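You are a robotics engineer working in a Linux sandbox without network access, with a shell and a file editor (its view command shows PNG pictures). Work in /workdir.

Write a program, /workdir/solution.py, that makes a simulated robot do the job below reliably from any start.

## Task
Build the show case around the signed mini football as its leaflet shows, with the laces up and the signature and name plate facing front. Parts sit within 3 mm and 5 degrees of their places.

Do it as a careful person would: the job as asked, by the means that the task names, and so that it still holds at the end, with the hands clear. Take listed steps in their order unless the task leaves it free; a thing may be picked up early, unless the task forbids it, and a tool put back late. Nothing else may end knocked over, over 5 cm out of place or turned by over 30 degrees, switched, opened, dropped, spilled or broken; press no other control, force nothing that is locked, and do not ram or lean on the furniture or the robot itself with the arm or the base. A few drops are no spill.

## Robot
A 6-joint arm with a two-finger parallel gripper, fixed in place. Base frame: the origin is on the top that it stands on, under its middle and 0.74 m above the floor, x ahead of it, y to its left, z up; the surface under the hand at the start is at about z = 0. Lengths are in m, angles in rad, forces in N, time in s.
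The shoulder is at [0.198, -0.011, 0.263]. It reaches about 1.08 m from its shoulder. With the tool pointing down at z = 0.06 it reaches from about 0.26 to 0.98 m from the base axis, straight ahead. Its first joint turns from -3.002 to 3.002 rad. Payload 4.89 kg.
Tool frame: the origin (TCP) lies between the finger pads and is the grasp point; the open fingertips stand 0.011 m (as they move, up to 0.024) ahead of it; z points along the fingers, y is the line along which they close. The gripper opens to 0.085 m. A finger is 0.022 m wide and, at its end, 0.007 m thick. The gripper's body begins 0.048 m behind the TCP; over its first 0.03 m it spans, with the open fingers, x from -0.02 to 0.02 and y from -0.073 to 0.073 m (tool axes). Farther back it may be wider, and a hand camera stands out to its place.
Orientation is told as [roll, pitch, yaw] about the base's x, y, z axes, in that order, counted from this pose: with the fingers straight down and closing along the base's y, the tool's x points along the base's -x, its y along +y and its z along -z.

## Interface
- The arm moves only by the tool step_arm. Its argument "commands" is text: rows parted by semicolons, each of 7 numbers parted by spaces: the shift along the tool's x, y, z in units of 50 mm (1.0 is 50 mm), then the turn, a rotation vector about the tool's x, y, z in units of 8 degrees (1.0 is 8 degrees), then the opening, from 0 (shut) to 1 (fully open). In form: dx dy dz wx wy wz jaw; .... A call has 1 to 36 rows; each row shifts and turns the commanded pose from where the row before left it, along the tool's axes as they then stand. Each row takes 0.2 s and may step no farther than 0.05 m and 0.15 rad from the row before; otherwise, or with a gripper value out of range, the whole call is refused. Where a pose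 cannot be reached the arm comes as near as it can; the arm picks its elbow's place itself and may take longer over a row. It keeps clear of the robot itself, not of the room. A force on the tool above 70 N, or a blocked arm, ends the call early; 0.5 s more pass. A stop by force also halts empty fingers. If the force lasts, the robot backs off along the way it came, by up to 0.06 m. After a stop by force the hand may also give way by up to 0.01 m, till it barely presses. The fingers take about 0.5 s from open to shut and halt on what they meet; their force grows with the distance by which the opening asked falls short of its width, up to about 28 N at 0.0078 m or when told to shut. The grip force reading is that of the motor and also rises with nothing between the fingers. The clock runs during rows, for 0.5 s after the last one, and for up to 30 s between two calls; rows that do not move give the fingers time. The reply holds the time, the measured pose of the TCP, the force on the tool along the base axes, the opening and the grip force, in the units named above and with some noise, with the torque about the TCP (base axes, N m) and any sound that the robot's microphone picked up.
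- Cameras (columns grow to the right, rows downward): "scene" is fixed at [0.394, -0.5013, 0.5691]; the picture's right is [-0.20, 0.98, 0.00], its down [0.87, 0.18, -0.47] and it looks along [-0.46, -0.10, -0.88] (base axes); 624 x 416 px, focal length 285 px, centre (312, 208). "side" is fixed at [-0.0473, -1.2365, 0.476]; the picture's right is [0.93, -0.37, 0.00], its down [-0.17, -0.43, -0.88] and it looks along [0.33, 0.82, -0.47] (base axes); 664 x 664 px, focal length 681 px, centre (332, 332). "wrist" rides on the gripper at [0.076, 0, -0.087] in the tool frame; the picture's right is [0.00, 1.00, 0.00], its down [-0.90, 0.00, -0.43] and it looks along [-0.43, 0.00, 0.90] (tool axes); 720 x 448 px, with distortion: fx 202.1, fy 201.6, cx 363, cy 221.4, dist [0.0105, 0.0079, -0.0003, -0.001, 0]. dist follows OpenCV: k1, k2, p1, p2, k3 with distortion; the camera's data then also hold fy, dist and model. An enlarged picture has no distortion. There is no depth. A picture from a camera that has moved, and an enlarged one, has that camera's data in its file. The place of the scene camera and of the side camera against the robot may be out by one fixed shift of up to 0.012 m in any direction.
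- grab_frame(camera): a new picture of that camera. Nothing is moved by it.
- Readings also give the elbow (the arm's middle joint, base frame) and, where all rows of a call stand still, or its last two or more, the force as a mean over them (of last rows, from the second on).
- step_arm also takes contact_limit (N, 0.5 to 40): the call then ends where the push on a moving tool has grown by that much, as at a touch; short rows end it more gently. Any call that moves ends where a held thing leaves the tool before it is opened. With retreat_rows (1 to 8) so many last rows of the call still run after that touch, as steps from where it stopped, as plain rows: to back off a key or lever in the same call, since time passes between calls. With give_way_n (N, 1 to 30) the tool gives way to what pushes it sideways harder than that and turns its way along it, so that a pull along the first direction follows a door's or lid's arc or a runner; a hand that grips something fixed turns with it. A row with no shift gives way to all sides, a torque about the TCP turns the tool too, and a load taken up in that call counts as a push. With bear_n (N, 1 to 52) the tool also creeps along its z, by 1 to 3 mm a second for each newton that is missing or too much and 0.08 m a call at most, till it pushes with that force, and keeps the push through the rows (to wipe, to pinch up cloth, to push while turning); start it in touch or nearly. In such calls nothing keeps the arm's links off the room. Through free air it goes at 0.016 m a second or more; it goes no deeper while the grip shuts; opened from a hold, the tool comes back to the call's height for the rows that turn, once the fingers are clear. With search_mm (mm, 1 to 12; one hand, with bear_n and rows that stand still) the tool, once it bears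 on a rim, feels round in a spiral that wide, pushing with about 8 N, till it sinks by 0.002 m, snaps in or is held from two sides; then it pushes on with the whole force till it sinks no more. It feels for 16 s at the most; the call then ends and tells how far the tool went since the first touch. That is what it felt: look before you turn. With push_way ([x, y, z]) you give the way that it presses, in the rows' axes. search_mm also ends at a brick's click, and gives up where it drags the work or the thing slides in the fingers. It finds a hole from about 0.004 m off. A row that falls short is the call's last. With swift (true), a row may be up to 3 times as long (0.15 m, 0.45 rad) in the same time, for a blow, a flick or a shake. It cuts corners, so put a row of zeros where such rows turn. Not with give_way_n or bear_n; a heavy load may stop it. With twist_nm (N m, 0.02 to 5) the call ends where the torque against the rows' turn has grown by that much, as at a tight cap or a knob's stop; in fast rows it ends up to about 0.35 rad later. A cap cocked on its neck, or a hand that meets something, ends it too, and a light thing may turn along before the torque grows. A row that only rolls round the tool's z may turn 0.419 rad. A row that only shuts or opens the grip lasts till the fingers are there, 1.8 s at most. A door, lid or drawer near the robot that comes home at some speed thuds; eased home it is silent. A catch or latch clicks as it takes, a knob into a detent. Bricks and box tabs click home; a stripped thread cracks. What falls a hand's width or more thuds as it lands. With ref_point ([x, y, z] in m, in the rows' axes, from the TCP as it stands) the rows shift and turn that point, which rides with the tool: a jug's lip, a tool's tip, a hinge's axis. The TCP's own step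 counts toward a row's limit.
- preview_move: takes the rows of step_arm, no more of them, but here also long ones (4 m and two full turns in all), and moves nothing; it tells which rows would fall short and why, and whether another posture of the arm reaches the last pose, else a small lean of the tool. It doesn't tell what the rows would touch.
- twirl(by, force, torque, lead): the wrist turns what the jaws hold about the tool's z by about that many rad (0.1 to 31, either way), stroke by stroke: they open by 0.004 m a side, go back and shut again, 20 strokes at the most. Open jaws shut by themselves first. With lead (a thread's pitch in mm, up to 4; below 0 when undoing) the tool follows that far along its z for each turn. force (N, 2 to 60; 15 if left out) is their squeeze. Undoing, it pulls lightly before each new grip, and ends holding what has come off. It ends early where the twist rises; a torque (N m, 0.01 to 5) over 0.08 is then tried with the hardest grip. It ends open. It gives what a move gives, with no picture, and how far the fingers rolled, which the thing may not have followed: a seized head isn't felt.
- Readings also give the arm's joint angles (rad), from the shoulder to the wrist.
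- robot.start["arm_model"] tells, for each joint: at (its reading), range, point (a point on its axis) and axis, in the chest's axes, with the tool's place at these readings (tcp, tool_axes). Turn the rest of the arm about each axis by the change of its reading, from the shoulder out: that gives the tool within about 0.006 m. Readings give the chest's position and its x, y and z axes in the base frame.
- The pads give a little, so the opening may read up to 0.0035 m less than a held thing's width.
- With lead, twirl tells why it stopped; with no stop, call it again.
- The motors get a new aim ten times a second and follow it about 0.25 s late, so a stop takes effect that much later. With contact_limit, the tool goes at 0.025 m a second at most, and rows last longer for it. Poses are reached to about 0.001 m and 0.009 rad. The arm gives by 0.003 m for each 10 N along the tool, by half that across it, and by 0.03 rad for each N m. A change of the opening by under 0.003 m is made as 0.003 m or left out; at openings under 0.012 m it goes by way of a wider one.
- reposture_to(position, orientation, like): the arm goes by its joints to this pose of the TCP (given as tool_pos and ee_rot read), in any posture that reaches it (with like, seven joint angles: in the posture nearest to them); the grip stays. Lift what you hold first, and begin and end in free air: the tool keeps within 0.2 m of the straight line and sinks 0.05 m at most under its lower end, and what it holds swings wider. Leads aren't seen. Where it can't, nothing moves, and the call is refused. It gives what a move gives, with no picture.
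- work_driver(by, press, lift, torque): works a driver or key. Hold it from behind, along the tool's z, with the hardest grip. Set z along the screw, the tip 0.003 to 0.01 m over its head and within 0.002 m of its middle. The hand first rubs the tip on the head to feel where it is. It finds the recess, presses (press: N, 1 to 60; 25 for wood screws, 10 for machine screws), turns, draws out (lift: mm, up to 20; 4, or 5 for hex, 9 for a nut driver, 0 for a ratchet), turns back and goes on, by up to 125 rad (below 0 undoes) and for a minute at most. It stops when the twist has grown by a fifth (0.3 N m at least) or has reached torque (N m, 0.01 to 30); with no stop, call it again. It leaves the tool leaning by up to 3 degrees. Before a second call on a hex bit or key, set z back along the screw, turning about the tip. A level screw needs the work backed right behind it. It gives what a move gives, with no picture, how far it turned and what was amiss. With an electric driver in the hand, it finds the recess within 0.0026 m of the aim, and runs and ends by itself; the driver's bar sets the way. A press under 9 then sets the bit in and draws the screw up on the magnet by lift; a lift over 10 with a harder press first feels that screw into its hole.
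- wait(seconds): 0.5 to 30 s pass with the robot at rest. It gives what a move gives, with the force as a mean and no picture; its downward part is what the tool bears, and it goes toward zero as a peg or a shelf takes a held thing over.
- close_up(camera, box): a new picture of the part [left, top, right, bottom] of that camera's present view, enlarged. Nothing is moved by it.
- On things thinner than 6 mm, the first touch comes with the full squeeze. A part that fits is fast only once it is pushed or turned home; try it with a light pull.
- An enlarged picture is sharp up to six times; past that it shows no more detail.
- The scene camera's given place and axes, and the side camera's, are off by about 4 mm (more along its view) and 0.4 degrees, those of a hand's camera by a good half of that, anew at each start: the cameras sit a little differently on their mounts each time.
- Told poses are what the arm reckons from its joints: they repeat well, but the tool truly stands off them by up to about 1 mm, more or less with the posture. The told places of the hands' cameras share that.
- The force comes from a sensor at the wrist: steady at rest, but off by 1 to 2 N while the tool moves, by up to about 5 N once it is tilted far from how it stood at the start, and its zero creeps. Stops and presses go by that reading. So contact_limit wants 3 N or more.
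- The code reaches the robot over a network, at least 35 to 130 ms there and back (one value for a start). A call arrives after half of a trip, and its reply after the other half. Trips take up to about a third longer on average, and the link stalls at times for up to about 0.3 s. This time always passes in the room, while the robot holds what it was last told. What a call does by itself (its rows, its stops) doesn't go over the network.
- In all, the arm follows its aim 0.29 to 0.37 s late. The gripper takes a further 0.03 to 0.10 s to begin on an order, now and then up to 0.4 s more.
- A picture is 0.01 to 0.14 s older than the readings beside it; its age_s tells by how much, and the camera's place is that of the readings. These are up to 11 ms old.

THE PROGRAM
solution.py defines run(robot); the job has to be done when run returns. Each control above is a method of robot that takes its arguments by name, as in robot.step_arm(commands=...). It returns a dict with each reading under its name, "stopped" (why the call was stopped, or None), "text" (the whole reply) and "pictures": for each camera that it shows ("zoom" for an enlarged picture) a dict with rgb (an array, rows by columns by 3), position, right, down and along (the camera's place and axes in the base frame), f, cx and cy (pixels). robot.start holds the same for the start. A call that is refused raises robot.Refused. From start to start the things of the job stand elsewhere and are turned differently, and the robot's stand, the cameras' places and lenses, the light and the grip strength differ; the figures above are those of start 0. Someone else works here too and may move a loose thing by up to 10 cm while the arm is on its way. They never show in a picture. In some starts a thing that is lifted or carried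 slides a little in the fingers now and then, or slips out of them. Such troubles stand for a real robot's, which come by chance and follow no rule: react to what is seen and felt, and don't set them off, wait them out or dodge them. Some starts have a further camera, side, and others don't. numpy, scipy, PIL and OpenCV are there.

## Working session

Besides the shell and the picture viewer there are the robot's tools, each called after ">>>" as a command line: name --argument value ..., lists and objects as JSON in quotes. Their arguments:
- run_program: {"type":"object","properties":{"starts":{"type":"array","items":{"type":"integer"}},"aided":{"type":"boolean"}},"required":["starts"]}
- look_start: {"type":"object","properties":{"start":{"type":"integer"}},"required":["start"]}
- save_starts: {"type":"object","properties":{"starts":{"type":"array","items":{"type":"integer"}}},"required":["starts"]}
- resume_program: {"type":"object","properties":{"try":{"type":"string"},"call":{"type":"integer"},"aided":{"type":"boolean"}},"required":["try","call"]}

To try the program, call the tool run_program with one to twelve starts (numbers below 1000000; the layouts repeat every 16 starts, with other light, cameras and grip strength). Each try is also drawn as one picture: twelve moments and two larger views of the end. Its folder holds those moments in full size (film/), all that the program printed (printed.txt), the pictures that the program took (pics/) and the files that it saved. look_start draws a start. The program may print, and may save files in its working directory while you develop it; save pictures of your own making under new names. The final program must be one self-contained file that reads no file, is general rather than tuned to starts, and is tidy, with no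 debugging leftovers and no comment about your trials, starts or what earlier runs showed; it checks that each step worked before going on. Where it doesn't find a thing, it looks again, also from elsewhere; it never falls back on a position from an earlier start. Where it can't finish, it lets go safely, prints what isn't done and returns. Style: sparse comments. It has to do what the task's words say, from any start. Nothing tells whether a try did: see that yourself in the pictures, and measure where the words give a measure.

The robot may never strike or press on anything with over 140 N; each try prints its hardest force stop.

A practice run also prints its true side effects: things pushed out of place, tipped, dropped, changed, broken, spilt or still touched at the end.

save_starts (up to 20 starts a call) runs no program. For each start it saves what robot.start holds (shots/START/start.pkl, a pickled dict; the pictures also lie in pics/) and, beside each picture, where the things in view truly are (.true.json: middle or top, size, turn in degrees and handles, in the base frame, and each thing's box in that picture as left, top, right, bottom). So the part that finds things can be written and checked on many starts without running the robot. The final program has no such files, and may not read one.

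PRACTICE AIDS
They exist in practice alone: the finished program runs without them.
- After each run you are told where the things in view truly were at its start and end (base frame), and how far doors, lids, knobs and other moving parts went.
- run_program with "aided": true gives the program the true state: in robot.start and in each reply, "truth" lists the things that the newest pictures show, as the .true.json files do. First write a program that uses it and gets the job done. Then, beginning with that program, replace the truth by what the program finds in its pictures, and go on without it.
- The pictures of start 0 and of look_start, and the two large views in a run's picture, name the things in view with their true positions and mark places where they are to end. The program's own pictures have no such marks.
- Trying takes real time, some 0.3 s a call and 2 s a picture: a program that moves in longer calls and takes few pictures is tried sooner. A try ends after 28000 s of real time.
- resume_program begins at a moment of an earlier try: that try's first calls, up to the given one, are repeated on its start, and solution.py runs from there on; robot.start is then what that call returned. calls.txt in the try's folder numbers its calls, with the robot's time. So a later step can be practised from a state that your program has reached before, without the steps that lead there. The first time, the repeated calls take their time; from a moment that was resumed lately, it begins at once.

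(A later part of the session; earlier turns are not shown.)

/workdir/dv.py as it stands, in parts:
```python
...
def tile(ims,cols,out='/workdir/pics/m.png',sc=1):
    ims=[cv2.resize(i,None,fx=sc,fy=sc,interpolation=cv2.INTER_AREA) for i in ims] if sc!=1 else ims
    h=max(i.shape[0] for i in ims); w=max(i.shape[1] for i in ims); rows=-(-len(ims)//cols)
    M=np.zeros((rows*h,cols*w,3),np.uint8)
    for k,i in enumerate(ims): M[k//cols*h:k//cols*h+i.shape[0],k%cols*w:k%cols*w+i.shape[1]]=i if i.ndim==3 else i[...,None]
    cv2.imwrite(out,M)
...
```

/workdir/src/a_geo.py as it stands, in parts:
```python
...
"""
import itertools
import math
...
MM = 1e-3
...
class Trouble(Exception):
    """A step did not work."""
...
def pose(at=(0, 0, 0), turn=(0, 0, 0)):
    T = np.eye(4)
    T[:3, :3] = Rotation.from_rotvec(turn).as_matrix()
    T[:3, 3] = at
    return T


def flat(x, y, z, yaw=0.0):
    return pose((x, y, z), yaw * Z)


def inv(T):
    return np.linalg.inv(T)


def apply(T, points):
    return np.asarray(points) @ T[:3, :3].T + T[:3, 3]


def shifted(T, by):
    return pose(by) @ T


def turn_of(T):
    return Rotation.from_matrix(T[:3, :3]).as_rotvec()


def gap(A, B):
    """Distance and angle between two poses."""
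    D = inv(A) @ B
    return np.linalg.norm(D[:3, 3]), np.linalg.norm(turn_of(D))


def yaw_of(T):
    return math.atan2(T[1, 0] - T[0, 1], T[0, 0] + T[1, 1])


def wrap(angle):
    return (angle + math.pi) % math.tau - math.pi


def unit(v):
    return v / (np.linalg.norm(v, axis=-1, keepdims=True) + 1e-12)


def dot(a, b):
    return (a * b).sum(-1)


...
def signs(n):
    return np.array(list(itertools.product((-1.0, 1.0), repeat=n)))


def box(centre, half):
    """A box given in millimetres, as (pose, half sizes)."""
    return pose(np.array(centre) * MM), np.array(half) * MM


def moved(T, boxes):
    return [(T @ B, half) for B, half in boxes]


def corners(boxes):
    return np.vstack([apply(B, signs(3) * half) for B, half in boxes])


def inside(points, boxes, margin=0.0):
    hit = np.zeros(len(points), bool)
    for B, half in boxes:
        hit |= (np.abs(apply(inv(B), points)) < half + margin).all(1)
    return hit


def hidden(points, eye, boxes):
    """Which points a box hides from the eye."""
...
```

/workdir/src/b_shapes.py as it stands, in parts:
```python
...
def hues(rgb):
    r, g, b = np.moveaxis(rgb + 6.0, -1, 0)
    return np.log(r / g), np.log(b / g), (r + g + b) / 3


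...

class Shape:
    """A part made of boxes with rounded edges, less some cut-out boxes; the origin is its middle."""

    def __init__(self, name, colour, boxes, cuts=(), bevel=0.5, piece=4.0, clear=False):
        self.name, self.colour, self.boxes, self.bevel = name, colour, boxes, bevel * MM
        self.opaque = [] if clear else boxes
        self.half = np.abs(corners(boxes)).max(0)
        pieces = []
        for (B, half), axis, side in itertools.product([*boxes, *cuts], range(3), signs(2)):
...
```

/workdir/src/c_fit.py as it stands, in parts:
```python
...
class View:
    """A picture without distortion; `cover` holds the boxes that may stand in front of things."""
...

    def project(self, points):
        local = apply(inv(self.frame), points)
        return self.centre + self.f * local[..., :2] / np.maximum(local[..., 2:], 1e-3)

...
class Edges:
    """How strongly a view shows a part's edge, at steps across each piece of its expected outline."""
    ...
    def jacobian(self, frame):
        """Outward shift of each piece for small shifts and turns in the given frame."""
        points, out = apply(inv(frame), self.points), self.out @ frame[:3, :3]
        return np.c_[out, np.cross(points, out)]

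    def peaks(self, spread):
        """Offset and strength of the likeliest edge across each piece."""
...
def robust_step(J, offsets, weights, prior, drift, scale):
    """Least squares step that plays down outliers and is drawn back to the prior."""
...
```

View /workdir/pics/m.png

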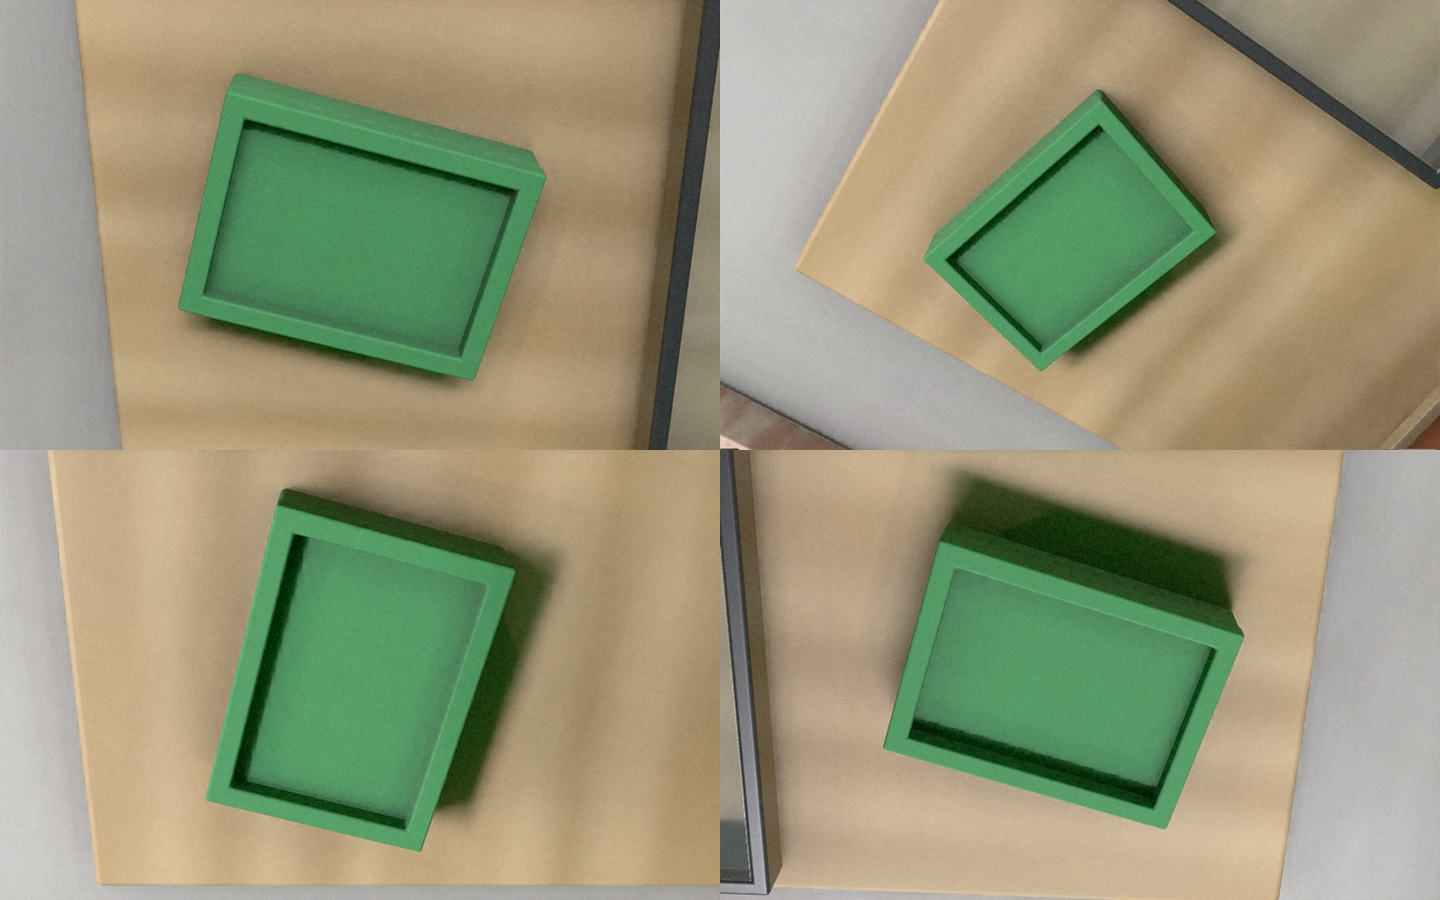

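```bash
cd /workdir && python3 - <<'EOF'
s=open('src/b_shapes.py').read()
i=s.index("class Shape:")
s=s[:i]+'''HALF_TURN = [np.eye(4), pose(turn=math.pi * Z)]
QUARTER_TURNS = [pose(turn=k * math.pi / 2 * Z) for k in range(4)]


class Shape:
    """A part made of boxes with rounded edges, less some cut-out boxes; the origin is its middle.

    `grips` are (turn about z, width, height of the fingertips, depth between the pads) in millimetres,
    `holder` is the box that it first stands in, and `turns` are the turns that leave it looking the same.
    """

    def __init__(self, name, colour, boxes, cuts=(), bulk=None, clear=False, bevel=0.7, piece=3.0,
                 grips=(), holder=(), turns=HALF_TURN):
        self.name, self.colour, self.bevel = name, colour, bevel * MM
        self.grips, self.holder, self.turns = grips, list(holder), turns
        self.bulk = bulk or boxes
        self.opaque = [] if clear else boxes
        self.half = np.abs(corners(self.bulk)).max(0)
        pieces = []
        for (B, half), axis, side in itertools.product([*boxes, *cuts], range(3), signs(2)):
            along, u, v = np.roll(np.eye(3), -axis, 0)
            length = 2 * half[axis] - 2 * self.bevel - 0.6 * MM
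            if length < 1.5 * MM:
                continue
            n = math.ceil(length / piece / MM)
            steps = ((np.arange(n) + .5) / n - .5) * length
            points = B[:3, 3] + half * (side[0] * u + side[1] * v) + steps[:, None] * along
            around = [points + 0.1 * MM * (a * u + b * v) for a, b in signs(2)]
            solid = np.array([inside(q, boxes) & ~inside(q, cuts) for q in around])
            for k in np.flatnonzero(solid.sum(0) == 1):
                a, b = signs(2)[solid[:, k].argmax()]
                pieces.append([points[k], along * length / n / 2, -a * u, -b * v])
        self.pieces = np.array(pieces)

    def outline(self, eye):
        """Pieces of the edges seen against what lies behind them: middles, half lengths, outward normals."""
        points, along, n1, n2 = np.moveaxis(self.pieces, 1, 0)
        sight = unit(eye - points)
        out = unit(np.cross(along, sight))
        out *= np.sign(dot(out, n1 + n2))[:, None]
        keep = (dot(n1, sight) * dot(n2, sight) < 0) & ~hidden(points + 0.3 * MM * out, eye, self.opaque)
        return (points + self.bevel * (out - n1 - n2))[keep], along[keep], out[keep]


class Ball(Shape):
    @staticmethod
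    def radius(x):
        return 26.7 * MM * (1 - (x / (47.5 * MM)) ** 2) ** 0.77

    def outline(self, eye):
        x = np.tile(np.linspace(-45, 45, 31) * MM, 2)
        r = self.radius(x)
        slope = (self.radius(x + 1e-5) - r) / 1e-5
        reach = (r + slope * (eye[0] - x)) / math.hypot(eye[1], eye[2])
        angle = math.atan2(eye[2], eye[1]) + np.repeat([-1, 1], 31) * np.arccos(np.clip(reach, -1, 1))
        points = np.c_[x, r * np.cos(angle), r * np.sin(angle)]
        out = unit(np.c_[-slope, np.cos(angle), np.sin(angle)])
        keep = np.abs(reach) < 1
        return points[keep], (unit(np.cross(out, eye - points)) * MM)[keep], out[keep]


def pane(name, half):
    return Shape(name, cyan, [box((0, 0, 0), (half, 1.5, 37))], [box((0, 0, 0), (half - 1.2, 1.5, 35.8))],
                 clear=True, bevel=0.4, piece=4, grips=[(0, 3, 15, 22)], holder=[box((0, 0, -30), (half + 7, 8, 7))])


CASE_Y, POST_X, POST_Y, SLOT_Y = 9.8, 62.05, 45.05, -60.4
BOARD = Shape("board", wood, [box((0, 0, 0), (130, 115, 4.5))], piece=10)
BASE = Shape("base", salmon, [box((0, 0, 0), (80.15, 72.15, 11))],
             [box((i * POST_X, CASE_Y + j * POST_Y, 4), (7.85, 7.85, 7)) for i, j in signs(2)]
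             + [box((0, CASE_Y, 9), (29.15, 21.4, 2)), box((0, SLOT_Y, 7), (35.6, 2.05, 4))],
             piece=4, turns=[np.eye(4)])
CRADLE = Shape("cradle", green, [box((0, 0, 0), (28.4, 21, 8))], [box((0, 0, 4), (24.4, 17, 4))],
               grips=[(0, 42, -1.5, 9.5), (90, 57, -1.5, 9.5)])
BALL = Ball("football", leather, [box((0, 0, 0), (47, 10, 10)), box((0, 0, 0), (36, 19, 19)),
                                  box((0, 0, 0), (22, 26, 26))],
            grips=[(0, 52, -12, 24)], holder=[box((0, 0, -22), (29, 22, 4))], turns=[np.eye(4)])
PLATE = Shape("name plate", gold, [box((0, 0, 0), (35, 1.5, 13))], bevel=0.5,
              grips=[(0, 3, 0, 13)], holder=[box((0, 0, -9), (42, 8, 4))], turns=[np.eye(4)])
POST = Shape("post", metal, [box((i * 4.8, j * 4.8, 0), (2.7, 2.7, 44.5)) for i, j in signs(2)]
             + [box((0, 0, 0), (3.5, 3.5, 44.5))], bulk=[box((0, 0, 0), (7.5, 7.5, 44.5))],
             grips=[(0, 15, 20, 24), (90, 15, 20, 24)], holder=[box((0, 0, -37.5), (14, 14, 7))], turns=QUARTER_TURNS)
SHORT_PANE, LONG_PANE = pane("short pane", 40.5), pane("long pane", 57.5)
LID = Shape("lid", black, [box((0, 0, -9.7), (74.3, 57.3, 6.3))], [box((0, 0, -9.7), (71.3, 54.3, 6.3))],
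            bulk=[box((0, 0, -9.7), (74.3, 57.3, 6.3)), box((0, 0, 6), (11.5, 11.5, 10))], clear=True, piece=5,
            grips=[(0, 23, 2, 14), (90, 23, 2, 14)])
'''
open('src/b_shapes.py','w').write(s)
s=open('src/a_geo.py').read()
s+='''

def clearance(first, second):
    """A lower bound on the distance between two sets of boxes; below zero they overlap."""
    least = math.inf
    for (A, a), (B, b) in itertools.product(first, second):
        apart = B[:3, 3] - A[:3, 3]
        if np.linalg.norm(apart) - np.linalg.norm(a) - np.linalg.norm(b) < least:
            u, v = A[:3, :3].T, B[:3, :3].T
            axes = unit(np.vstack([u, v, np.cross(u[:, None], v).reshape(9, 3) + 1e-6 * Z]))
            least = min(least, (np.abs(axes @ apart) - np.abs(axes @ u.T) @ a - np.abs(axes @ v.T) @ b).max())
    return least
'''
open('src/a_geo.py','w').write(s)
EOF
cat > src/d_arm.py <<'EOF'


# ---------------------------------------------------------------- the arm

DOWN = np.diag([-1.0, 1.0, -1.0, 1.0])
SHOULDER = np.array([0.06, 0.0, 0.263])
FULL_OPENING = 0.085
TRAVEL_Z = 0.21


def fingertip(width):
    """How far the fingertips stand ahead of the TCP."""
    return math.sqrt(0.0575 ** 2 - (width / 2 - 0.0057) ** 2) - 0.033


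def fingers(width):
    tip, inner = fingertip(width) / MM, width / 2 / MM
    steps = ((0, 6, 11, 9), (6, 14, 11, 14), (14, 26, 12, 21), (26, 45, 14, 32), (45, 72, 20, 45))
    return [box((0, side * (inner + thick / 2), tip - (low + high) / 2), (broad, thick / 2, (high - low) / 2))
            for side in (-1, 1) for low, high, broad, thick in steps]


PALM = [box((0, 0, -63), (20, 73, 15))]
WRIST = [box((0, 0, -140), (45, 60, 62)), box((78, 0, -98), (26, 26, 26))]


def joints(T):
    """The first and the last joint's angles at a tool pose, and how far the arm is from folding up."""
    wrist = T[:3, 3] - 0.2421 * T[:3, 2] - SHOULDER
    radius = math.hypot(wrist[0], wrist[1])
    pan = math.atan2(wrist[1], wrist[0]) - math.asin(min(1, 0.1333 / radius))
    ahead = np.array([math.cos(pan), math.sin(pan), 0])
    link = unit(np.cross(np.cross(Z, ahead), T[:3, 2]))
    roll = math.atan2(T[:3, 2] @ np.cross(link, T[:3, 0]), link @ T[:3, 0])
    wrist = wrist + 0.0997 * link
    return pan, roll, min(math.hypot(wrist @ ahead, wrist[2]) - 0.155, radius - 0.2)


def within_limits(T):
    pan, roll, room = joints(T)
    return abs(roll) < 3.0 and room > 0


def swing(A, B):
    """The turn about the vertical from one tool pose to another that keeps the last joint in its range."""
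    (pan_a, roll_a, _), (pan_b, roll_b, _) = joints(A), joints(B)
    return wrap(pan_b - pan_a) - (roll_b - roll_a)


def line(A, B, step, turn):
    """Poses from A to B, at most a step and a turn apart."""
    about = swing(A, B)
    rest = turn_of(inv(A) @ pose(turn=-about * Z) @ B)
    way = B[:3, 3] - A[:3, 3]
    n = max(1, math.ceil(max(np.linalg.norm(way) / step, (abs(about) + np.linalg.norm(rest)) / turn)))
    poses = []
    for s in np.arange(1, n + 1) / n:
        T = pose(turn=s * about * Z) @ A @ pose(turn=s * rest)
        T[:3, 3] = A[:3, 3] + s * way
        poses.append(T)
    return poses


def route(A, B):
    """Waypoints from A to B over everything on the table; the hand turns only well away from the robot."""
    ends = []
    for T in (A, B):
        up = shifted(T, max(0.0, TRAVEL_Z - T[2, 3]) * Z)
        out = (up[:3, 3] - SHOULDER) * (1, 1, 0)
        ends.append([up, shifted(up, max(0.0, 0.36 - np.linalg.norm(out)) * unit(out))])
    if gap(A, B)[1] < 0.05 and gap(A, B)[0] < 0.15:
        return [ends[0][0], ends[1][0], B]
    return [*ends[0], *ends[1][::-1], B]


class Arm:
    def __init__(self, robot):
        self.robot, self.jaw = robot, 1.0
        self.dice = np.random.default_rng(0)
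        self.read(robot.start)

    def read(self, reply):
        self.pose = pose(reply["tool_pos"], Rotation.from_euler("xyz", reply["ee_rot"]).as_rotvec()) @ DOWN
        self.force, self.width = np.array(reply["ft_force"]), reply["grip_width"]

    def rows(self, waypoints, step, turn):
        rows, here = [], self.pose
        for goal in waypoints:
            if max(gap(here, goal)) > 1e-5:
                for T in line(here, goal, step, turn):
                    move = inv(here) @ T
                    rows.append([*move[:3, 3] / 0.05, *turn_of(move) / math.radians(8), self.jaw])
                    here = T
        return rows

    @staticmethod
    def text(rows):
        return "; ".join(" ".join(f"{v:.5f}" for v in row) for row in rows)

    def can_follow(self, waypoints):
        rows = self.rows(waypoints, 0.5, 0.8)
        try:
            return not rows or "every row is in reach" in self.robot.preview_move(commands=self.text(rows))["text"]
        except self.robot.Refused:
            return False

    def follow(self, waypoints, step=0.04, rest=1, **limits):
        """Moves through the waypoints and gives the reason if the arm was stopped."""
        rows = self.rows(waypoints, step, 0.14) + [[0] * 6 + [self.jaw]] * rest
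        for k in range(0, len(rows), 36):
            reply = self.robot.step_arm(commands=self.text(rows[k:k + 36]), **limits)
            self.read(reply)
            if reply["stopped"]:
                return reply["stopped"]
        return None

    def go(self, *waypoints, step=0.04):
        stopped = self.follow(waypoints, step, rest=2)
        if stopped or gap(self.pose, waypoints[-1])[0] > 6 * MM:
            raise Trouble(f"the arm did not get there ({stopped or 'out of reach'})")

    def travel(self, goal):
        self.go(*route(self.pose, goal))

    def grip(self, width):
        self.jaw = float(np.clip(width / FULL_OPENING, 0, 1))
        self.follow([], rest=3)

    def settle(self, goal, points, tolerance):
        """Comes to the goal again and again until the given tool points are right, seen from above.

        The motors take no change under about a millimetre, so each approach ends a little differently.
        """
        wanted, turns, shifts = apply(goal, points), 0, 0
        for attempt in range(24):
            off = (apply(self.pose, points) - wanted) * (1, 1, 0)
            tilt = turn_of(goal @ inv(self.pose))
            slack = 1 + attempt / 16
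            if np.linalg.norm(off, axis=1).max() < tolerance * slack and np.linalg.norm(tilt) < 6e-3:
                return
            aim, kick = self.pose.copy(), np.zeros(3)
            if np.linalg.norm(tilt) > 16 * tolerance * slack:
                turns, shifts = turns + 1, 0
                aim[:3, :3] = pose(turn=tilt / min(turns, 2))[:3, :3] @ aim[:3, :3]
                kick = 0.02 * unit(self.dice.normal(size=3))
            shifts += 1
            aim = shifted(aim, (wanted - apply(aim, points)).mean(0) / min(shifts, 2))
            away = 2.5 * MM * unit(self.dice.normal(size=3) * (1, 1, 0)) + 1.5 * MM * Z
            self.follow([shifted(aim @ pose(turn=kick), away), aim])

    def feel_down(self, distance, limit):
        """Goes down in short steps; tells whether something bore the hand up before the distance was done."""
        unloaded, steps = self.force[2], max(1, math.ceil(distance / (1.3 * MM)))
        for _ in range(steps):
            self.follow([shifted(self.pose, -distance / steps * Z)], rest=0)
            if self.force[2] - unloaded > limit:
                return True
        return False
EOF
cat > src/e_eyes.py <<'EOF'


# ---------------------------------------------------------------- the hand camera

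class Camera:
    def __init__(self, robot, arm):
        self.robot, self.arm = robot, arm
        picture = robot.start["pictures"]["wrist"]
        self.size = np.array(picture["rgb"].shape[1::-1])
        self.focal = np.array([picture["f"], picture.get("fy", picture["f"])])
        self.centre = np.array([picture["cx"], picture["cy"]])
        self.distortion = picture.get("dist", [0, 0])[:2]
        self.on_tool = inv(arm.pose) @ View(picture).told
        self.mount, self.gains = np.eye(4), np.ones(3)

    def pixels(self, T, points):
        local = apply(inv(T @ self.on_tool), points)
        ray = local[:, :2] / np.maximum(local[:, 2:], 0.02)
        square = np.minimum(dot(ray, ray), 5)[:, None]
        return self.centre + self.focal * ray * (1 + self.distortion[0] * square + self.distortion[1] * square ** 2)

    def would_show(self, T, points):
        uv = self.pixels(T, points)
        blocked = hidden(points, (T @ self.on_tool)[:3, 3], moved(T, fingers(self.arm.width) + PALM))
        return ((uv > 4) & (uv < self.size - 4)).all(1) & ~blocked

    def shoot(self, points):
        """An enlarged picture of the given points."""
        uv = self.pixels(self.arm.pose, points)
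        low, high = np.clip(uv.min(0) - 4, 0, self.size), np.clip(uv.max(0) + 4, 0, self.size)
        half = self.size / 2 * np.clip(((high - low) / self.size).max(), 1 / 6, 1)
        middle = np.clip((low + high) / 2, half, self.size - half)
        reply = self.robot.close_up(camera="wrist", box=[int(v) for v in (*middle - half, *middle + half)])
        hand = moved(self.arm.pose, fingers(self.arm.width) + PALM)
        return View(reply["pictures"]["zoom"], self.gains, self.mount, hand)

    def look_from(self, eye, points, facing=None):
        """Takes the camera to about the given place, turned as little as may be, and shoots the points."""
        options = []
        outward = unit((eye - SHOULDER) * (1, 1, 0))
        for turn, out in itertools.product(np.radians(np.arange(0, 360, 15)), (0, 0.04, 0.08, 0.14, 0.2)):
            T = pose(turn=(yaw_of(self.arm.pose @ DOWN) + turn) * Z) @ DOWN
            T = shifted(T, eye + out * outward - (T @ self.on_tool)[:3, 3])
            if within_limits(T) and T[0, 3] < 0.5:
                turned = abs(swing(self.arm.pose, T)) if facing is None else 4 * abs(wrap(yaw_of(T @ DOWN) - facing))
                options.append((turned + 30 * out - 40 * self.would_show(T, points).mean(), T))
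        for _, T in sorted(options, key=lambda option: option[0])[:20]:
            waypoints = [T] if T[2, 3] < TRAVEL_Z and self.arm.pose[2, 3] < TRAVEL_Z and False else route(self.arm.pose, T)
            if self.arm.can_follow(waypoints):
                self.arm.go(*waypoints)
                return self.shoot(points)
        raise Trouble("no place to look from")

    def balance(self, view):
        """Sets the colour gains so that the table, the commonest dull colour, is a middle grey."""
        colours = cv2.blur(view.rgb / self.gains.astype(np.float32), (5, 5))[::4, ::4].reshape(-1, 3)
        red, blue, light = hues(colours)
        tint, centre = np.c_[red, blue], np.zeros(2)
        for width in (0.3, 0.2, 0.12, 0.08):
            near = (np.linalg.norm(tint - centre, axis=1) < width) & (light > np.percentile(light, 35))
            if near.sum() < 50:
                return
            centre = np.median(tint[near], axis=0)
        gains = 125 / np.median(colours[near], axis=0)
        view.rgb *= (gains / self.gains).astype(np.float32)
        self.gains = gains

    def calibrate(self, shape, poses, views):
        """Finds how the camera really sits from views of one level thing; gives that thing's pose."""
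        T, prior = poses[0], np.r_[[4 * MM] * 3, [0.008] * 3, 1, 1, 1]
        for reach in np.array([1, 1, 0.8, 0.6]) * MM:
            rows, offsets, weights = [], [], []
            for P, view in zip(poses, views):
                edges = Edges(shape, P, view, reach)
                offset, strength = edges.peaks(max(0.6 * reach, edges.pixel))
                offsets.append(offset + dot(edges.out, edges.points - apply(T @ inv(P), edges.points)))
                rows.append(np.c_[-edges.jacobian(view.frame), edges.jacobian(T)[:, [0, 1, 5]]])
                weights.append(strength * edges.weight)
            drift = np.r_[self.mount[:3, 3], turn_of(self.mount), 0, 0, 0]
            step = robust_step(np.vstack(rows), np.hstack(offsets), np.hstack(weights), prior, drift,
                               0.4 * MM if poses[-1] is T else 3 * MM)
            self.mount = self.mount @ pose(step[:3], step[3:6])
            T = T @ flat(step[6], step[7], 0, step[8])
            poses = [T] * len(views)
            for view in views:
                view.frame = view.told @ self.mount
        return T
EOF
sed -i 's/waypoints = \[T\] if T\[2, 3\] < TRAVEL_Z and self.arm.pose\[2, 3\] < TRAVEL_Z and False else route(self.arm.pose, T)/waypoints = route(self.arm.pose, T)/' src/e_eyes.py; python3 -c "
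import pickle
s=pickle.load(open('shots/0/start.pkl','rb')); print(s.keys()); print({k:(v if k!='rgb' else 0) for k,v in s['pictures']['wrist'].items()})"; cat runs/009_start6/calls.txt | head -5
```

```text
dict_keys(['stopped', 'text', 'clock', 'tool_pos', 'ee_rot', 'ft_force', 'torque', 'grip_width', 'gripper_force', 'joint angles', 'elbow', 'chest position', 'chest axes', 'pictures', 'arm_model'])
{'position': array([ 0.0713, -0.5919,  0.3599]), 'right': array([-1.e-03,  1.e+00,  3.e-04]), 'down': array([9.034e-01, 8.000e-04, 4.287e-01]), 'along': array([ 4.287e-01,  6.000e-04, -9.034e-01]), 'f': 202.1, 'cx': 363.0, 'cy': 221.4, 'fy': 201.6, 'dist': array([ 0.0105,  0.0079, -0.0003, -0.001 ,  0.    ]), 'model': 'radial', 'age_s': 0.027, 'rgb': 0}
1 2.4 s step_arm
2 2.5 s preview_move
3 2.5 s preview_move
4 2.6 s preview_move
5 2.7 s preview_move
```

```bash
cd /workdir && python3 - <<'EOF'
s=open('src/c_fit.py').read()
s=s.replace('''    def project(self, points):''','''    def behind(self, boxes):
        view = copy.copy(self)
        view.cover = self.cover + boxes
        return view

    def project(self, points):''')
open('src/c_fit.py','w').write(s)
s=open('src/a_geo.py').read()
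s=s.replace("import itertools","import copy\nimport itertools")
open('src/a_geo.py','w').write(s)
EOF
cat > src/g_job.py <<'EOF'


# ---------------------------------------------------------------- the job

class Step:
    """A part's place on the base, and how far it goes in after passing the rim (millimetres)."""

    def __init__(self, shape, at, entry, play, yaw=0):
        self.shape, self.entry, self.play = shape, entry * MM, play * MM
        self.place = flat(*np.array(at) * MM, math.radians(yaw))


STEPS = [Step(CRADLE, (0, CASE_Y, 15), 4, 0.5),
         Step(BALL, (0, CASE_Y, 44), 4, 1.0),
         Step(PLATE, (0, SLOT_Y, 16), 8, 0.6),
         *(Step(POST, (i * POST_X, CASE_Y + j * POST_Y, 40.5), 15, 0.4) for i, j in signs(2)),
         *(Step(SHORT_PANE, (i * POST_X, CASE_Y, 48), 74, 0.6, yaw=90) for i in (-1, 1)),
         *(Step(LONG_PANE, (0, CASE_Y + j * POST_Y, 48), 74, 0.6) for j in (1, -1)),
         Step(LID, (0, CASE_Y, 91.5), 9, 1.2)]
TABLE = [box((0, 0, -50), (2000, 2000, 50))]
LEANS = np.radians([0, 12, -12, 24, -24, 36, -36])


class Part:
    def __init__(self, shape, T):
        self.shape, self.pose, self.built_in = shape, T, False
        self.holder = moved(flat(*T[:3, 3], yaw_of(T)), shape.holder)

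    def boxes(self):
        return moved(self.pose, self.shape.bulk)

    def outer(self, margin):
        return apply(self.pose, signs(3) * (self.shape.half + margin))


class Job:
    def __init__(self, robot):
        self.arm = Arm(robot)
        self.camera = Camera(robot, self.arm)
        self.parts, self.base, self.done = [], None, 0

    def obstacles(self, part):
        return [b for p in self.parts for b in p.holder + (p.boxes() if p is not part else [])]

    def cover(self, part):
        return [b for p in self.parts for b in p.holder + (moved(p.pose, p.shape.opaque) if p is not part else [])]

    def measure(self, part, views, prior, spans=None, frame=None):
        cover = self.cover(part)
        return fit(part.shape, part.pose, [v.behind(cover) for v in views], prior, spans, frame)

    def look_at(self, part, side, height=0.3, margin=12 * MM):
        """A view of the part with the camera off to one side of it."""
        return self.camera.look_from(np.r_[(part.pose[:3, 3] + side)[:2], height], part.outer(margin))

    def calibrate(self):
        base, views, poses = self.base, [], []
        first = yaw_of(self.arm.pose @ DOWN)
        for k, height in enumerate((0.3, 0.22, 0.3, 0.22)):
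            yaw = first + k * math.pi / 2
            eye = np.r_[base.pose[:2, 3] - 0.04 * np.array([math.cos(yaw), math.sin(yaw)]), height]
            view = self.camera.look_from(eye, base.outer(12 * MM), yaw)
            T, share = self.measure(base, [view], [.01, .01, .004, .01, .01, .1], [.008, .008, 0, 0, 0, .06])
            if share < 0.6:
                raise Trouble("the base is not where it was")
            views.append(view.behind(self.cover(base)))
            poses.append(T)
            base.pose = flat(*T[:2, 3], BASE.half[2], yaw_of(T))
        base.pose = self.camera.calibrate(BASE, base.pose, poses, views)

    def inspect(self, part):
        """Measures a loose part from its sides; gives the views."""
        across = unit(part.pose[:3, 1] * (1, 1, 0))
        sides = sorted((0.13 * across, -0.13 * across),
                       key=lambda side: np.linalg.norm(part.pose[:3, 3] + side - self.arm.pose[:3, 3]))
        views = [self.look_at(part, side) for side in sides]
        part.pose, share = self.measure(part, views, [.01, .01, .002, .05, .02, .1], [.004, .004, 0, .03, 0, .06])
        if share < 0.45:
            raise Trouble(f"the {part.shape.name} is not where it was")
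        return views

    def grasps(self, part, step):
        """Ways to take a part and put it in, the best first: (tool pose on the part, width, place)."""
        shape, others, options = part.shape, self.obstacles(part) + TABLE, []
        for (turn, width, tip, bite), flip, lean in itertools.product(shape.grips, (0, 180), LEANS):
            depth = (bite / 2 - 11 * abs(math.sin(lean))) / math.cos(lean) * MM - fingertip(width * MM)
            grasp = flat(0, 0, (tip + bite / 2) * MM, math.radians(turn + flip)) @ DOWN @ pose(turn=lean * Y)
            grasp = grasp @ pose(depth * Z)
            hand = fingers(width * MM + 12 * MM) + PALM + WRIST
            take = part.pose @ grasp
            if not within_limits(take):
                continue
            room = clearance(moved(take, hand), others)
            for S in shape.turns:
                put = self.base.pose @ step.place @ S @ grasp
                if within_limits(put):
                    least = min(room, clearance(moved(put, hand), others), 4 * MM)
                    turning = abs(swing(self.arm.pose, take)) + abs(swing(take, put))
                    if least > 0:
                        options.append((4 * abs(lean) + 0.1 * turning - least / MM, grasp, width * MM, step.place @ S))
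        return [option[1:] for option in sorted(options, key=lambda option: option[0])]

    def choose_grasp(self, part, step):
        for grasp, width, place in self.grasps(part, step)[:30]:
            take, put = part.pose @ grasp, self.base.pose @ place @ grasp
            if self.arm.can_follow(route(self.arm.pose, take) + route(take, put)):
                return grasp, width, place
        raise Trouble(f"no way to grip the {part.shape.name}")

    def take(self, part, step):
        """Grips and lifts a part; gives its pose in the hand and its place on the base."""
        arm = self.arm
        views = self.inspect(part)
        grasp, width, place = self.choose_grasp(part, step)
        arm.jaw = (width + 12 * MM) / FULL_OPENING
        above = (max(part.outer(0)[:, 2]) - min(corners(moved(part.pose @ grasp, fingers(width)))[:, 2]) + 15 * MM) * Z
        arm.travel(shifted(part.pose @ grasp, above))
        view = self.camera.shoot(part.outer(4 * MM))
        part.pose, share = self.measure(part, [view], [.002, .002, .0002, .01, .002, .02])
        if share < 0.4:
            raise Trouble(f"the {part.shape.name} is not where it was")
        if arm.follow([part.pose @ grasp], step=5 * MM, rest=2, contact_limit=6):
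            raise Trouble(f"the fingers met something at the {part.shape.name}")
        arm.grip(0)
        if abs(arm.width - width + 1.5 * MM) > 3 * MM:
            raise Trouble(f"the fingers missed the {part.shape.name}")
        slip = inv(arm.pose) @ part.pose @ grasp
        held = pose(slip[:3, 3] * (1, 0, 1), turn_of(slip) * Y) @ inv(grasp)
        arm.go(shifted(arm.pose, 25 * MM * Z), step=8 * MM)
        return held, place

    def measure_held(self, part, held):
        part.pose = self.arm.pose @ held
        view = self.camera.shoot(part.outer(3 * MM))
        T, share = self.measure(part, [view], [.0003, .001, .0003, .02, .004, .02], frame=self.arm.pose)
        if share < 0.3:
            raise Trouble(f"the {part.shape.name} is not in the hand")
        part.pose = T
        return inv(self.arm.pose) @ T

    def measure_base(self):
        view = self.camera.shoot(self.base.outer(3 * MM))
        T, share = self.measure(self.base, [view], [.003, .003, .0002, 1e-4, 1e-4, .02])
        if share < 0.4:
            raise Trouble("the base is not where it was")
        self.base.pose = T

    def put(self, part, step, held, place):
        arm = self.arm

        def over(height):
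            return shifted(self.base.pose @ place, (step.entry + height) * Z) @ inv(held)

        arm.travel(over(20 * MM))
        for attempt in range(6):
            held = self.measure_held(part, held)
            self.measure_base()
            feet = apply(held, np.c_[signs(2), -np.ones(4)] * part.shape.half)
            arm.follow([over(4 * MM)], step=4 * MM, contact_limit=4)
            arm.settle(over(4 * MM), feet, 0.45 * step.play)
            inside_by = min(3 * MM, step.entry - 1.5 * MM)
            if not arm.feel_down(4 * MM + inside_by, 2.5):
                if step.entry > 12 * MM:
                    arm.follow([shifted(arm.pose, -(step.entry - inside_by - 5 * MM) * Z)], step=2.5 * MM, contact_limit=4)
                arm.feel_down(14 * MM, 3)
                break
            arm.follow([shifted(arm.pose, 5 * MM * Z)])
        else:
            raise Trouble(f"the {part.shape.name} does not go in")
        part.pose, part.built_in = arm.pose @ held, True
        print("seated", part.shape.name, show(inv(self.base.pose) @ part.pose), arm.force)
        arm.grip(arm.width + 10 * MM)
        arm.go(shifted(arm.pose, 35 * MM * Z), step=10 * MM)
        self.measure_base()
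        view = self.camera.shoot(part.outer(3 * MM))
        part.pose, share = self.measure(part, [view], [.002, .002, .001, .02, .02, .03])
        print("left", part.shape.name, show(inv(self.base.pose) @ part.pose), share)

    def build(self):
        self.survey()
        for step in STEPS:
            loose = [p for p in self.parts if p.shape is step.shape and not p.built_in]
            part = min(loose, key=lambda p: gap(p.pose, self.base.pose)[0])
            self.put(part, step, *self.take(part, step))
            self.done += 1
        self.arm.go(shifted(self.arm.pose, 0.1 * Z))


def run(robot):
    Job(robot).build()
EOF
python3 - <<'EOF'
s=open('/workdir/src/e_eyes.py').read()
s=s.replace("def calibrate(self, shape, poses, views):","def calibrate(self, shape, T, poses, views):").replace("T, prior = poses[0], np.r_[[4 * MM] * 3, [0.008] * 3, 1, 1, 1]","prior = np.r_[[4 * MM] * 3, [0.008] * 3, 1, 1, 1]")
open('/workdir/src/e_eyes.py','w').write(s)
EOF
cat > dev_hook.py <<'EOF'


# ---- practice only
import pickle, traceback, os
np.set_printoptions(precision=2, suppress=True, linewidth=200)
def show(T): return f"{np.round(T[:3,3]*1e3,2)} {np.round(np.degrees(Rotation.from_matrix(T[:3,:3]).as_euler('xyz')),2)}"
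DEV = dict(n=0, truth={}, fits=[], pics=0, calls=0, job=None, quiet=False)
_fit = fit
def fit(shape, T, views, prior, spans=None, frame=None, **k):
    R, share = _fit(shape, T, views, prior, spans, frame, **k)
    if not DEV['quiet']:
        import inspect as _i
        who = [f.function for f in _i.stack()[1:4] if f.function != 'measure'][0]
        F = T if frame is None else frame
        print(f"  fit{len(DEV['fits'])} c{DEV['calls']} {who} {shape.name} {share:.2f} by {show(inv(F) @ R @ inv(T) @ F)} -> {show(R)}")
        DEV['fits'].append(dict(shape=shape.name, T0=T, T=R, share=share, prior=prior, spans=spans, frame=frame, who=who, k=k,
                                views=[dict(id=v.id, frame=v.frame, cover=v.cover, gains=DEV['job'].camera.gains) for v in views]))
    return R, share
_vinit = View.__init__
def _init(self, picture, *a, **k):
    _vinit(self, picture, *a, **k); self.id = DEV['calls']
View.__init__ = _init
class Spy:
    def __init__(s, robot): s.r = robot; s.start = robot.start; s.Refused = robot.Refused
    def __getattr__(s, name):
        def call(**k):
            DEV['calls'] += 1
            r = getattr(s.r, name)(**k)
            if r.get('stopped'): print('  STOP', DEV['calls'], r['stopped'], r.get('ft_force'), r.get('tool_pos'))
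            if r.get('truth'): DEV['truth'][DEV['calls']] = r['truth']
            if name == 'step_arm':
                DEV.setdefault('log', []).append((DEV['calls'], k, {a: r.get(a) for a in ('clock','tool_pos','ee_rot','ft_force','torque','grip_width','gripper_force','stopped','joint angles')}))
                for line in r['text'].splitlines():
                    if line.split(':')[0] not in ('clock','tool_pos','ee_rot','ft_force','torque','grip_width','gripper_force','joint angles','elbow','chest position','chest axes','joints allow a turn about the tool\'s z of') and 'mean' not in line: print('  TEXT', DEV['calls'], line[:200])
            return r
        return call
_settle = Arm.settle
def settle(self, goal, points, tolerance):
    n = DEV['calls']; _settle(self, goal, points, tolerance)
    off = (apply(self.pose, points) - apply(goal, points))
    print(f"  settle {DEV['calls']-n} calls, off {np.round(off.mean(0)*1e3,2)} max {np.linalg.norm(off[:,:2],axis=1).max()*1e3:.2f} tilt {np.round(turn_of(goal@inv(self.pose))*1e3,1)}")
Arm.settle = settle
_feel = Arm.feel_down
def feel(self, distance, limit):
    z = self.pose[2, 3]; n = len(DEV['log']); r = _feel(self, distance, limit)
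    print(f"  feel c{DEV['calls']} {distance*1e3:.1f} -> {r} went {(z-self.pose[2,3])*1e3:.1f}", [tuple(l[2]['ft_force']) for l in DEV['log'][n-1:]][-4:])
    return r
Arm.feel_down = feel
_grip = Arm.grip
def grip(self, width):
    _grip(self, width); print(f"  grip c{DEV['calls']} {width*1e3:.1f} -> {self.width*1e3:.1f}", DEV['log'][-1][2]['gripper_force'], self.force, 'tool', show(self.pose @ DOWN), 't', DEV['log'][-1][2]['clock'])
Arm.grip = grip
_jinit = Job.__init__
def jinit(self, robot): DEV['job'] = self; _jinit(self, robot)
Job.__init__ = jinit
_run = run
def run(robot):
    try: _run(Spy(robot))
    except Exception: traceback.print_exc(file=__import__('sys').stdout)
    finally:
        pickle.dump({k: v for k, v in DEV.items() if k != 'job'}, open('dev.pkl', 'wb'))
        print('mount', show(DEV['job'].camera.mount), 'gains', DEV['job'].camera.gains, 'calls', DEV['calls'])
EOF
cat > dev_truth.py <<'EOF'


NAMES = {"show case base": BASE, "ball cradle": CRADLE, "signed mini football": BALL, "grooved post": POST, "long clear pane": LONG_PANE,
         "short clear pane": SHORT_PANE, "show case lid": LID, "name plate": PLATE, "pane board": BOARD, "football board": BOARD}
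def survey(self):
    truth = self.arm.robot.start["truth"]
    if isinstance(truth, dict): truth = truth.get("things", truth)
    seen = set()
    for t in truth:
        if t["name"] in NAMES and (t["name"], tuple(t["centre"])) not in seen:
            seen.add((t["name"], tuple(t["centre"])))
            sh = NAMES[t["name"]]; c = list(t["centre"])
            if sh is BOARD: c[2] = .0045
            if sh is POST: c[2] = .0535
            self.parts.append(Part(sh, flat(*c, math.radians(t["yaw"]))))
    print([p.shape.name for p in self.parts])
    self.base = next(p for p in self.parts if p.shape is BASE)
    self.camera.balance(View(self.arm.robot.start["pictures"]["wrist"]))
    self.calibrate()
Job.survey = survey
EOF
cat > mk.sh <<'EOF'
#!/bin/bash
# mk.sh [extra files]: builds solution.py
cd /workdir && cat src/[a-z]_*.py "$@" > solution.py && python3 -c "import solution" && wc -l solution.py
EOF
chmod +x mk.sh; ./mk.sh dev_truth.py dev_hook.py
```

```text
923 solution.py
```

>>> run_program --starts '[0]' --aided true

```text
start 0: the program ran to its end; ended at 107 s after 85 calls; force stops 0; side effects: none; picture: runs/010_start0/film.png
truly, at the start (base frame, m): show case base middle [0.204, -0.512, 0.011], turned -91.0 degrees; ball cradle middle [0.234, -0.335, 0.017], turned -105.0 degrees; signed mini football middle [0.367, -0.329, 0.035], turned -90.0 degrees; grooved post middle [0.225, -0.785, 0.054], turned -90.0 degrees; grooved post middle [0.225, -0.847, 0.054], turned -90.0 degrees; grooved post middle [0.325, -0.785, 0.054], turned -90.0 degrees; grooved post middle [0.325, -0.847, 0.054], turned -90.0 degrees; long clear pane middle [0.364, -0.683, 0.046], turned -90.0 degrees; short clear pane middle [0.19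, -0.683, 0.046], turned -90.0 degrees; short clear pane middle [0.306, -0.683, 0.046], turned -90.0 degrees; long clear pane middle [0.248, -0.683, 0.046], turned -90.0 degrees; show case lid middle [0.243, -0.203, 0.025], turned -90.0 degrees; name plate middle [0.365, -0.194, 0.022], turned -90.0 degrees; pane board middle [0.275, -0.745, 0.012], turned -90.0 degrees; leaflet middle [0.55, -0.51, 0.133], turned -95.0 degrees
truly, at the end (base frame, m): show case base middle [0.204, -0.512, 0.011], turned -91.0 degrees; ball cradle middle [0.214, -0.512, 0.025], turned -91.0 degrees; signed mini football middle [0.214, -0.511, 0.054], turned -91.0 degrees; grooved post middle [0.225, -0.785, 0.054], turned -90.0 degrees; grooved post middle [0.225, -0.847, 0.054], turned -90.0 degrees; grooved post middle [0.325, -0.785, 0.054], turned -90.0 degrees; grooved post middle [0.325, -0.847, 0.054], turned -90.0 degrees; long clear pane middle [0.364, -0.683, 0.046], turned -90.0 degrees; short clear pane middle [0.19, -0.683, 0.046], turned -90.0 degrees; short clear pane middle [0.306, -0.683, 0.046], turned -90.0 degrees; long clear pane middle [0.248, -0.683, 0.046], turned -90.0 degrees; show case lid middle [0.243, -0.203, 0.025], turned -90.0 degrees; name plate middle [0.365, -0.194, 0.022], turned -90.0 degrees; leaflet middle [0.55, -0.51, 0.133], turned -95.0 degrees; football board middle [0.295, -0.254, 0.009], turned -90.0 degrees; yellow towel middle [0.404, 0.025, 0.023], its own corners [[0.306, -0.022, 0.003], [0.431, 0.007, 0.003], [0.474, 0.111, 0.003], [0.266, 0.035, 0.003]], 26% lying open
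204.6  -512.63   11.27] [ -0.    -0.   -90.11]
  fit9 c49 put cradle 0.99 by [-0.27  0.01  0.09] [-0.16 -0.68 -0.1 ] -> [ 214.4  -512.6    24.92] [ -0.18  -0.8  -90.37]
left cradle [-0.05  9.8  13.65] [-0.18 -0.79 -0.26] 0.9865349436163592
  fit10 c55 inspect football 0.58 by [ 1.57 -0.89  0.67] [ 0.57 -2.85  2.1 ] -> [ 366.11 -330.57   35.67] [  0.57  -2.85 -87.9 ]
  fit11 c58 take football 0.44 by [-0.7   1.43 -0.07] [-0.01  0.01 -1.01] -> [ 367.52 -329.82   35.58] [  0.61  -2.83 -88.92]
  grip c60 0.0 -> 52.0 28.0 [0.4 0.1 0.1] tool [ 367.4 -330.1   44.9] [  0.17  -2.69 -88.64] t 78.2
  fit12 c63 measure_held football 0.40 by [-0.22  0.8  -0.01] [-0.18  0.02  0.56] -> [ 215.25 -512.42   78.71] [  0.3   -0.23 -90.75]
  fit13 c64 measure_base base 0.91 by [ 0.12 -0.18  0.02] [-0.  -0.  -0.1] -> [ 204.42 -512.74   11.29] [ -0.   -0.  -90.2]
  settle 2 calls, off [ 0.36 -0.17  0.23] max 0.42 tilt [2.  5.2 0.5]
  feel c72 6.5 -> False went 6.9 [(0.6, 0.1, -1.0), (0.1, 0.0, -0.9), (0.4, 0.2, -0.5), (0.3, 0.1, -0.5)]
  feel c75 14.0 -> True went 2.1 [(0.3, 0.1, -0.5), (0.0, -0.2, -0.5), (0.1, -0.4, 1.2), (0.0, 0.4, 5.4)]
seated football [-0.06 10.42 43.22] [ 0.3  -0.23 -0.03] [0.  0.4 5.4]
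  grip c76 62.0 -> 62.4 0.0 [ 0.3 -0.2  0.2] tool [ 214.  -513.2   63.9] [  0.11  -0.11 -89.67] t 98.6
  fit14 c78 measure_base base 0.99 by [ 0.08  0.07 -0.04] [-0.   -0.    0.06] -> [ 204.49 -512.83   11.25] [ -0.    -0.   -90.14]
  fit15 c79 put football 0.64 by [-1.57 -0.65  0.31] [-0.    0.5   0.08] -> [ 214.2  -511.14   54.81] [  0.29   0.26 -90.15]
left football [-1.71  9.7  43.56] [ 0.29  0.27 -0.  ] 0.6368454068625273
  fit16 c85 inspect name plate 0.84 by [ 2.07 -0.12 -1.62] [-0.09  0.06  0.52] -> [ 364.88 -196.07   20.38] [ -0.09   0.06 -89.48]
Traceback (most recent call last):
  File "solution.py", line 919, in run
    try: _run(Spy(robot))
         ~~~~^^^^^^^^^^^^
  File "solution.py", line 841, in run
    Job(robot).build()
    ~~~~~~~~~~~~~~~~^^
  File "solution.py", line 835, in build
    self.put(part, step, *self.take(part, step))
                          ~~~~~~~~~^^^^^^^^^^^^
  File "solution.py", line 765, in take
    grasp, width, place = self.choose_grasp(part, step)
                          ~~~~~~~~~~~~~~~~~^^^^^^^^^^^^
  File "solution.py", line 759, in choose_grasp
    raise Trouble(f"no way to grip the {part.shape.name}")
<run_path>.Trouble: no way to grip the name plate
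mount [1.39 0.24 1.79] [-0.02  0.14 -0.54] gains [0.88 0.88 0.94] calls 85
```

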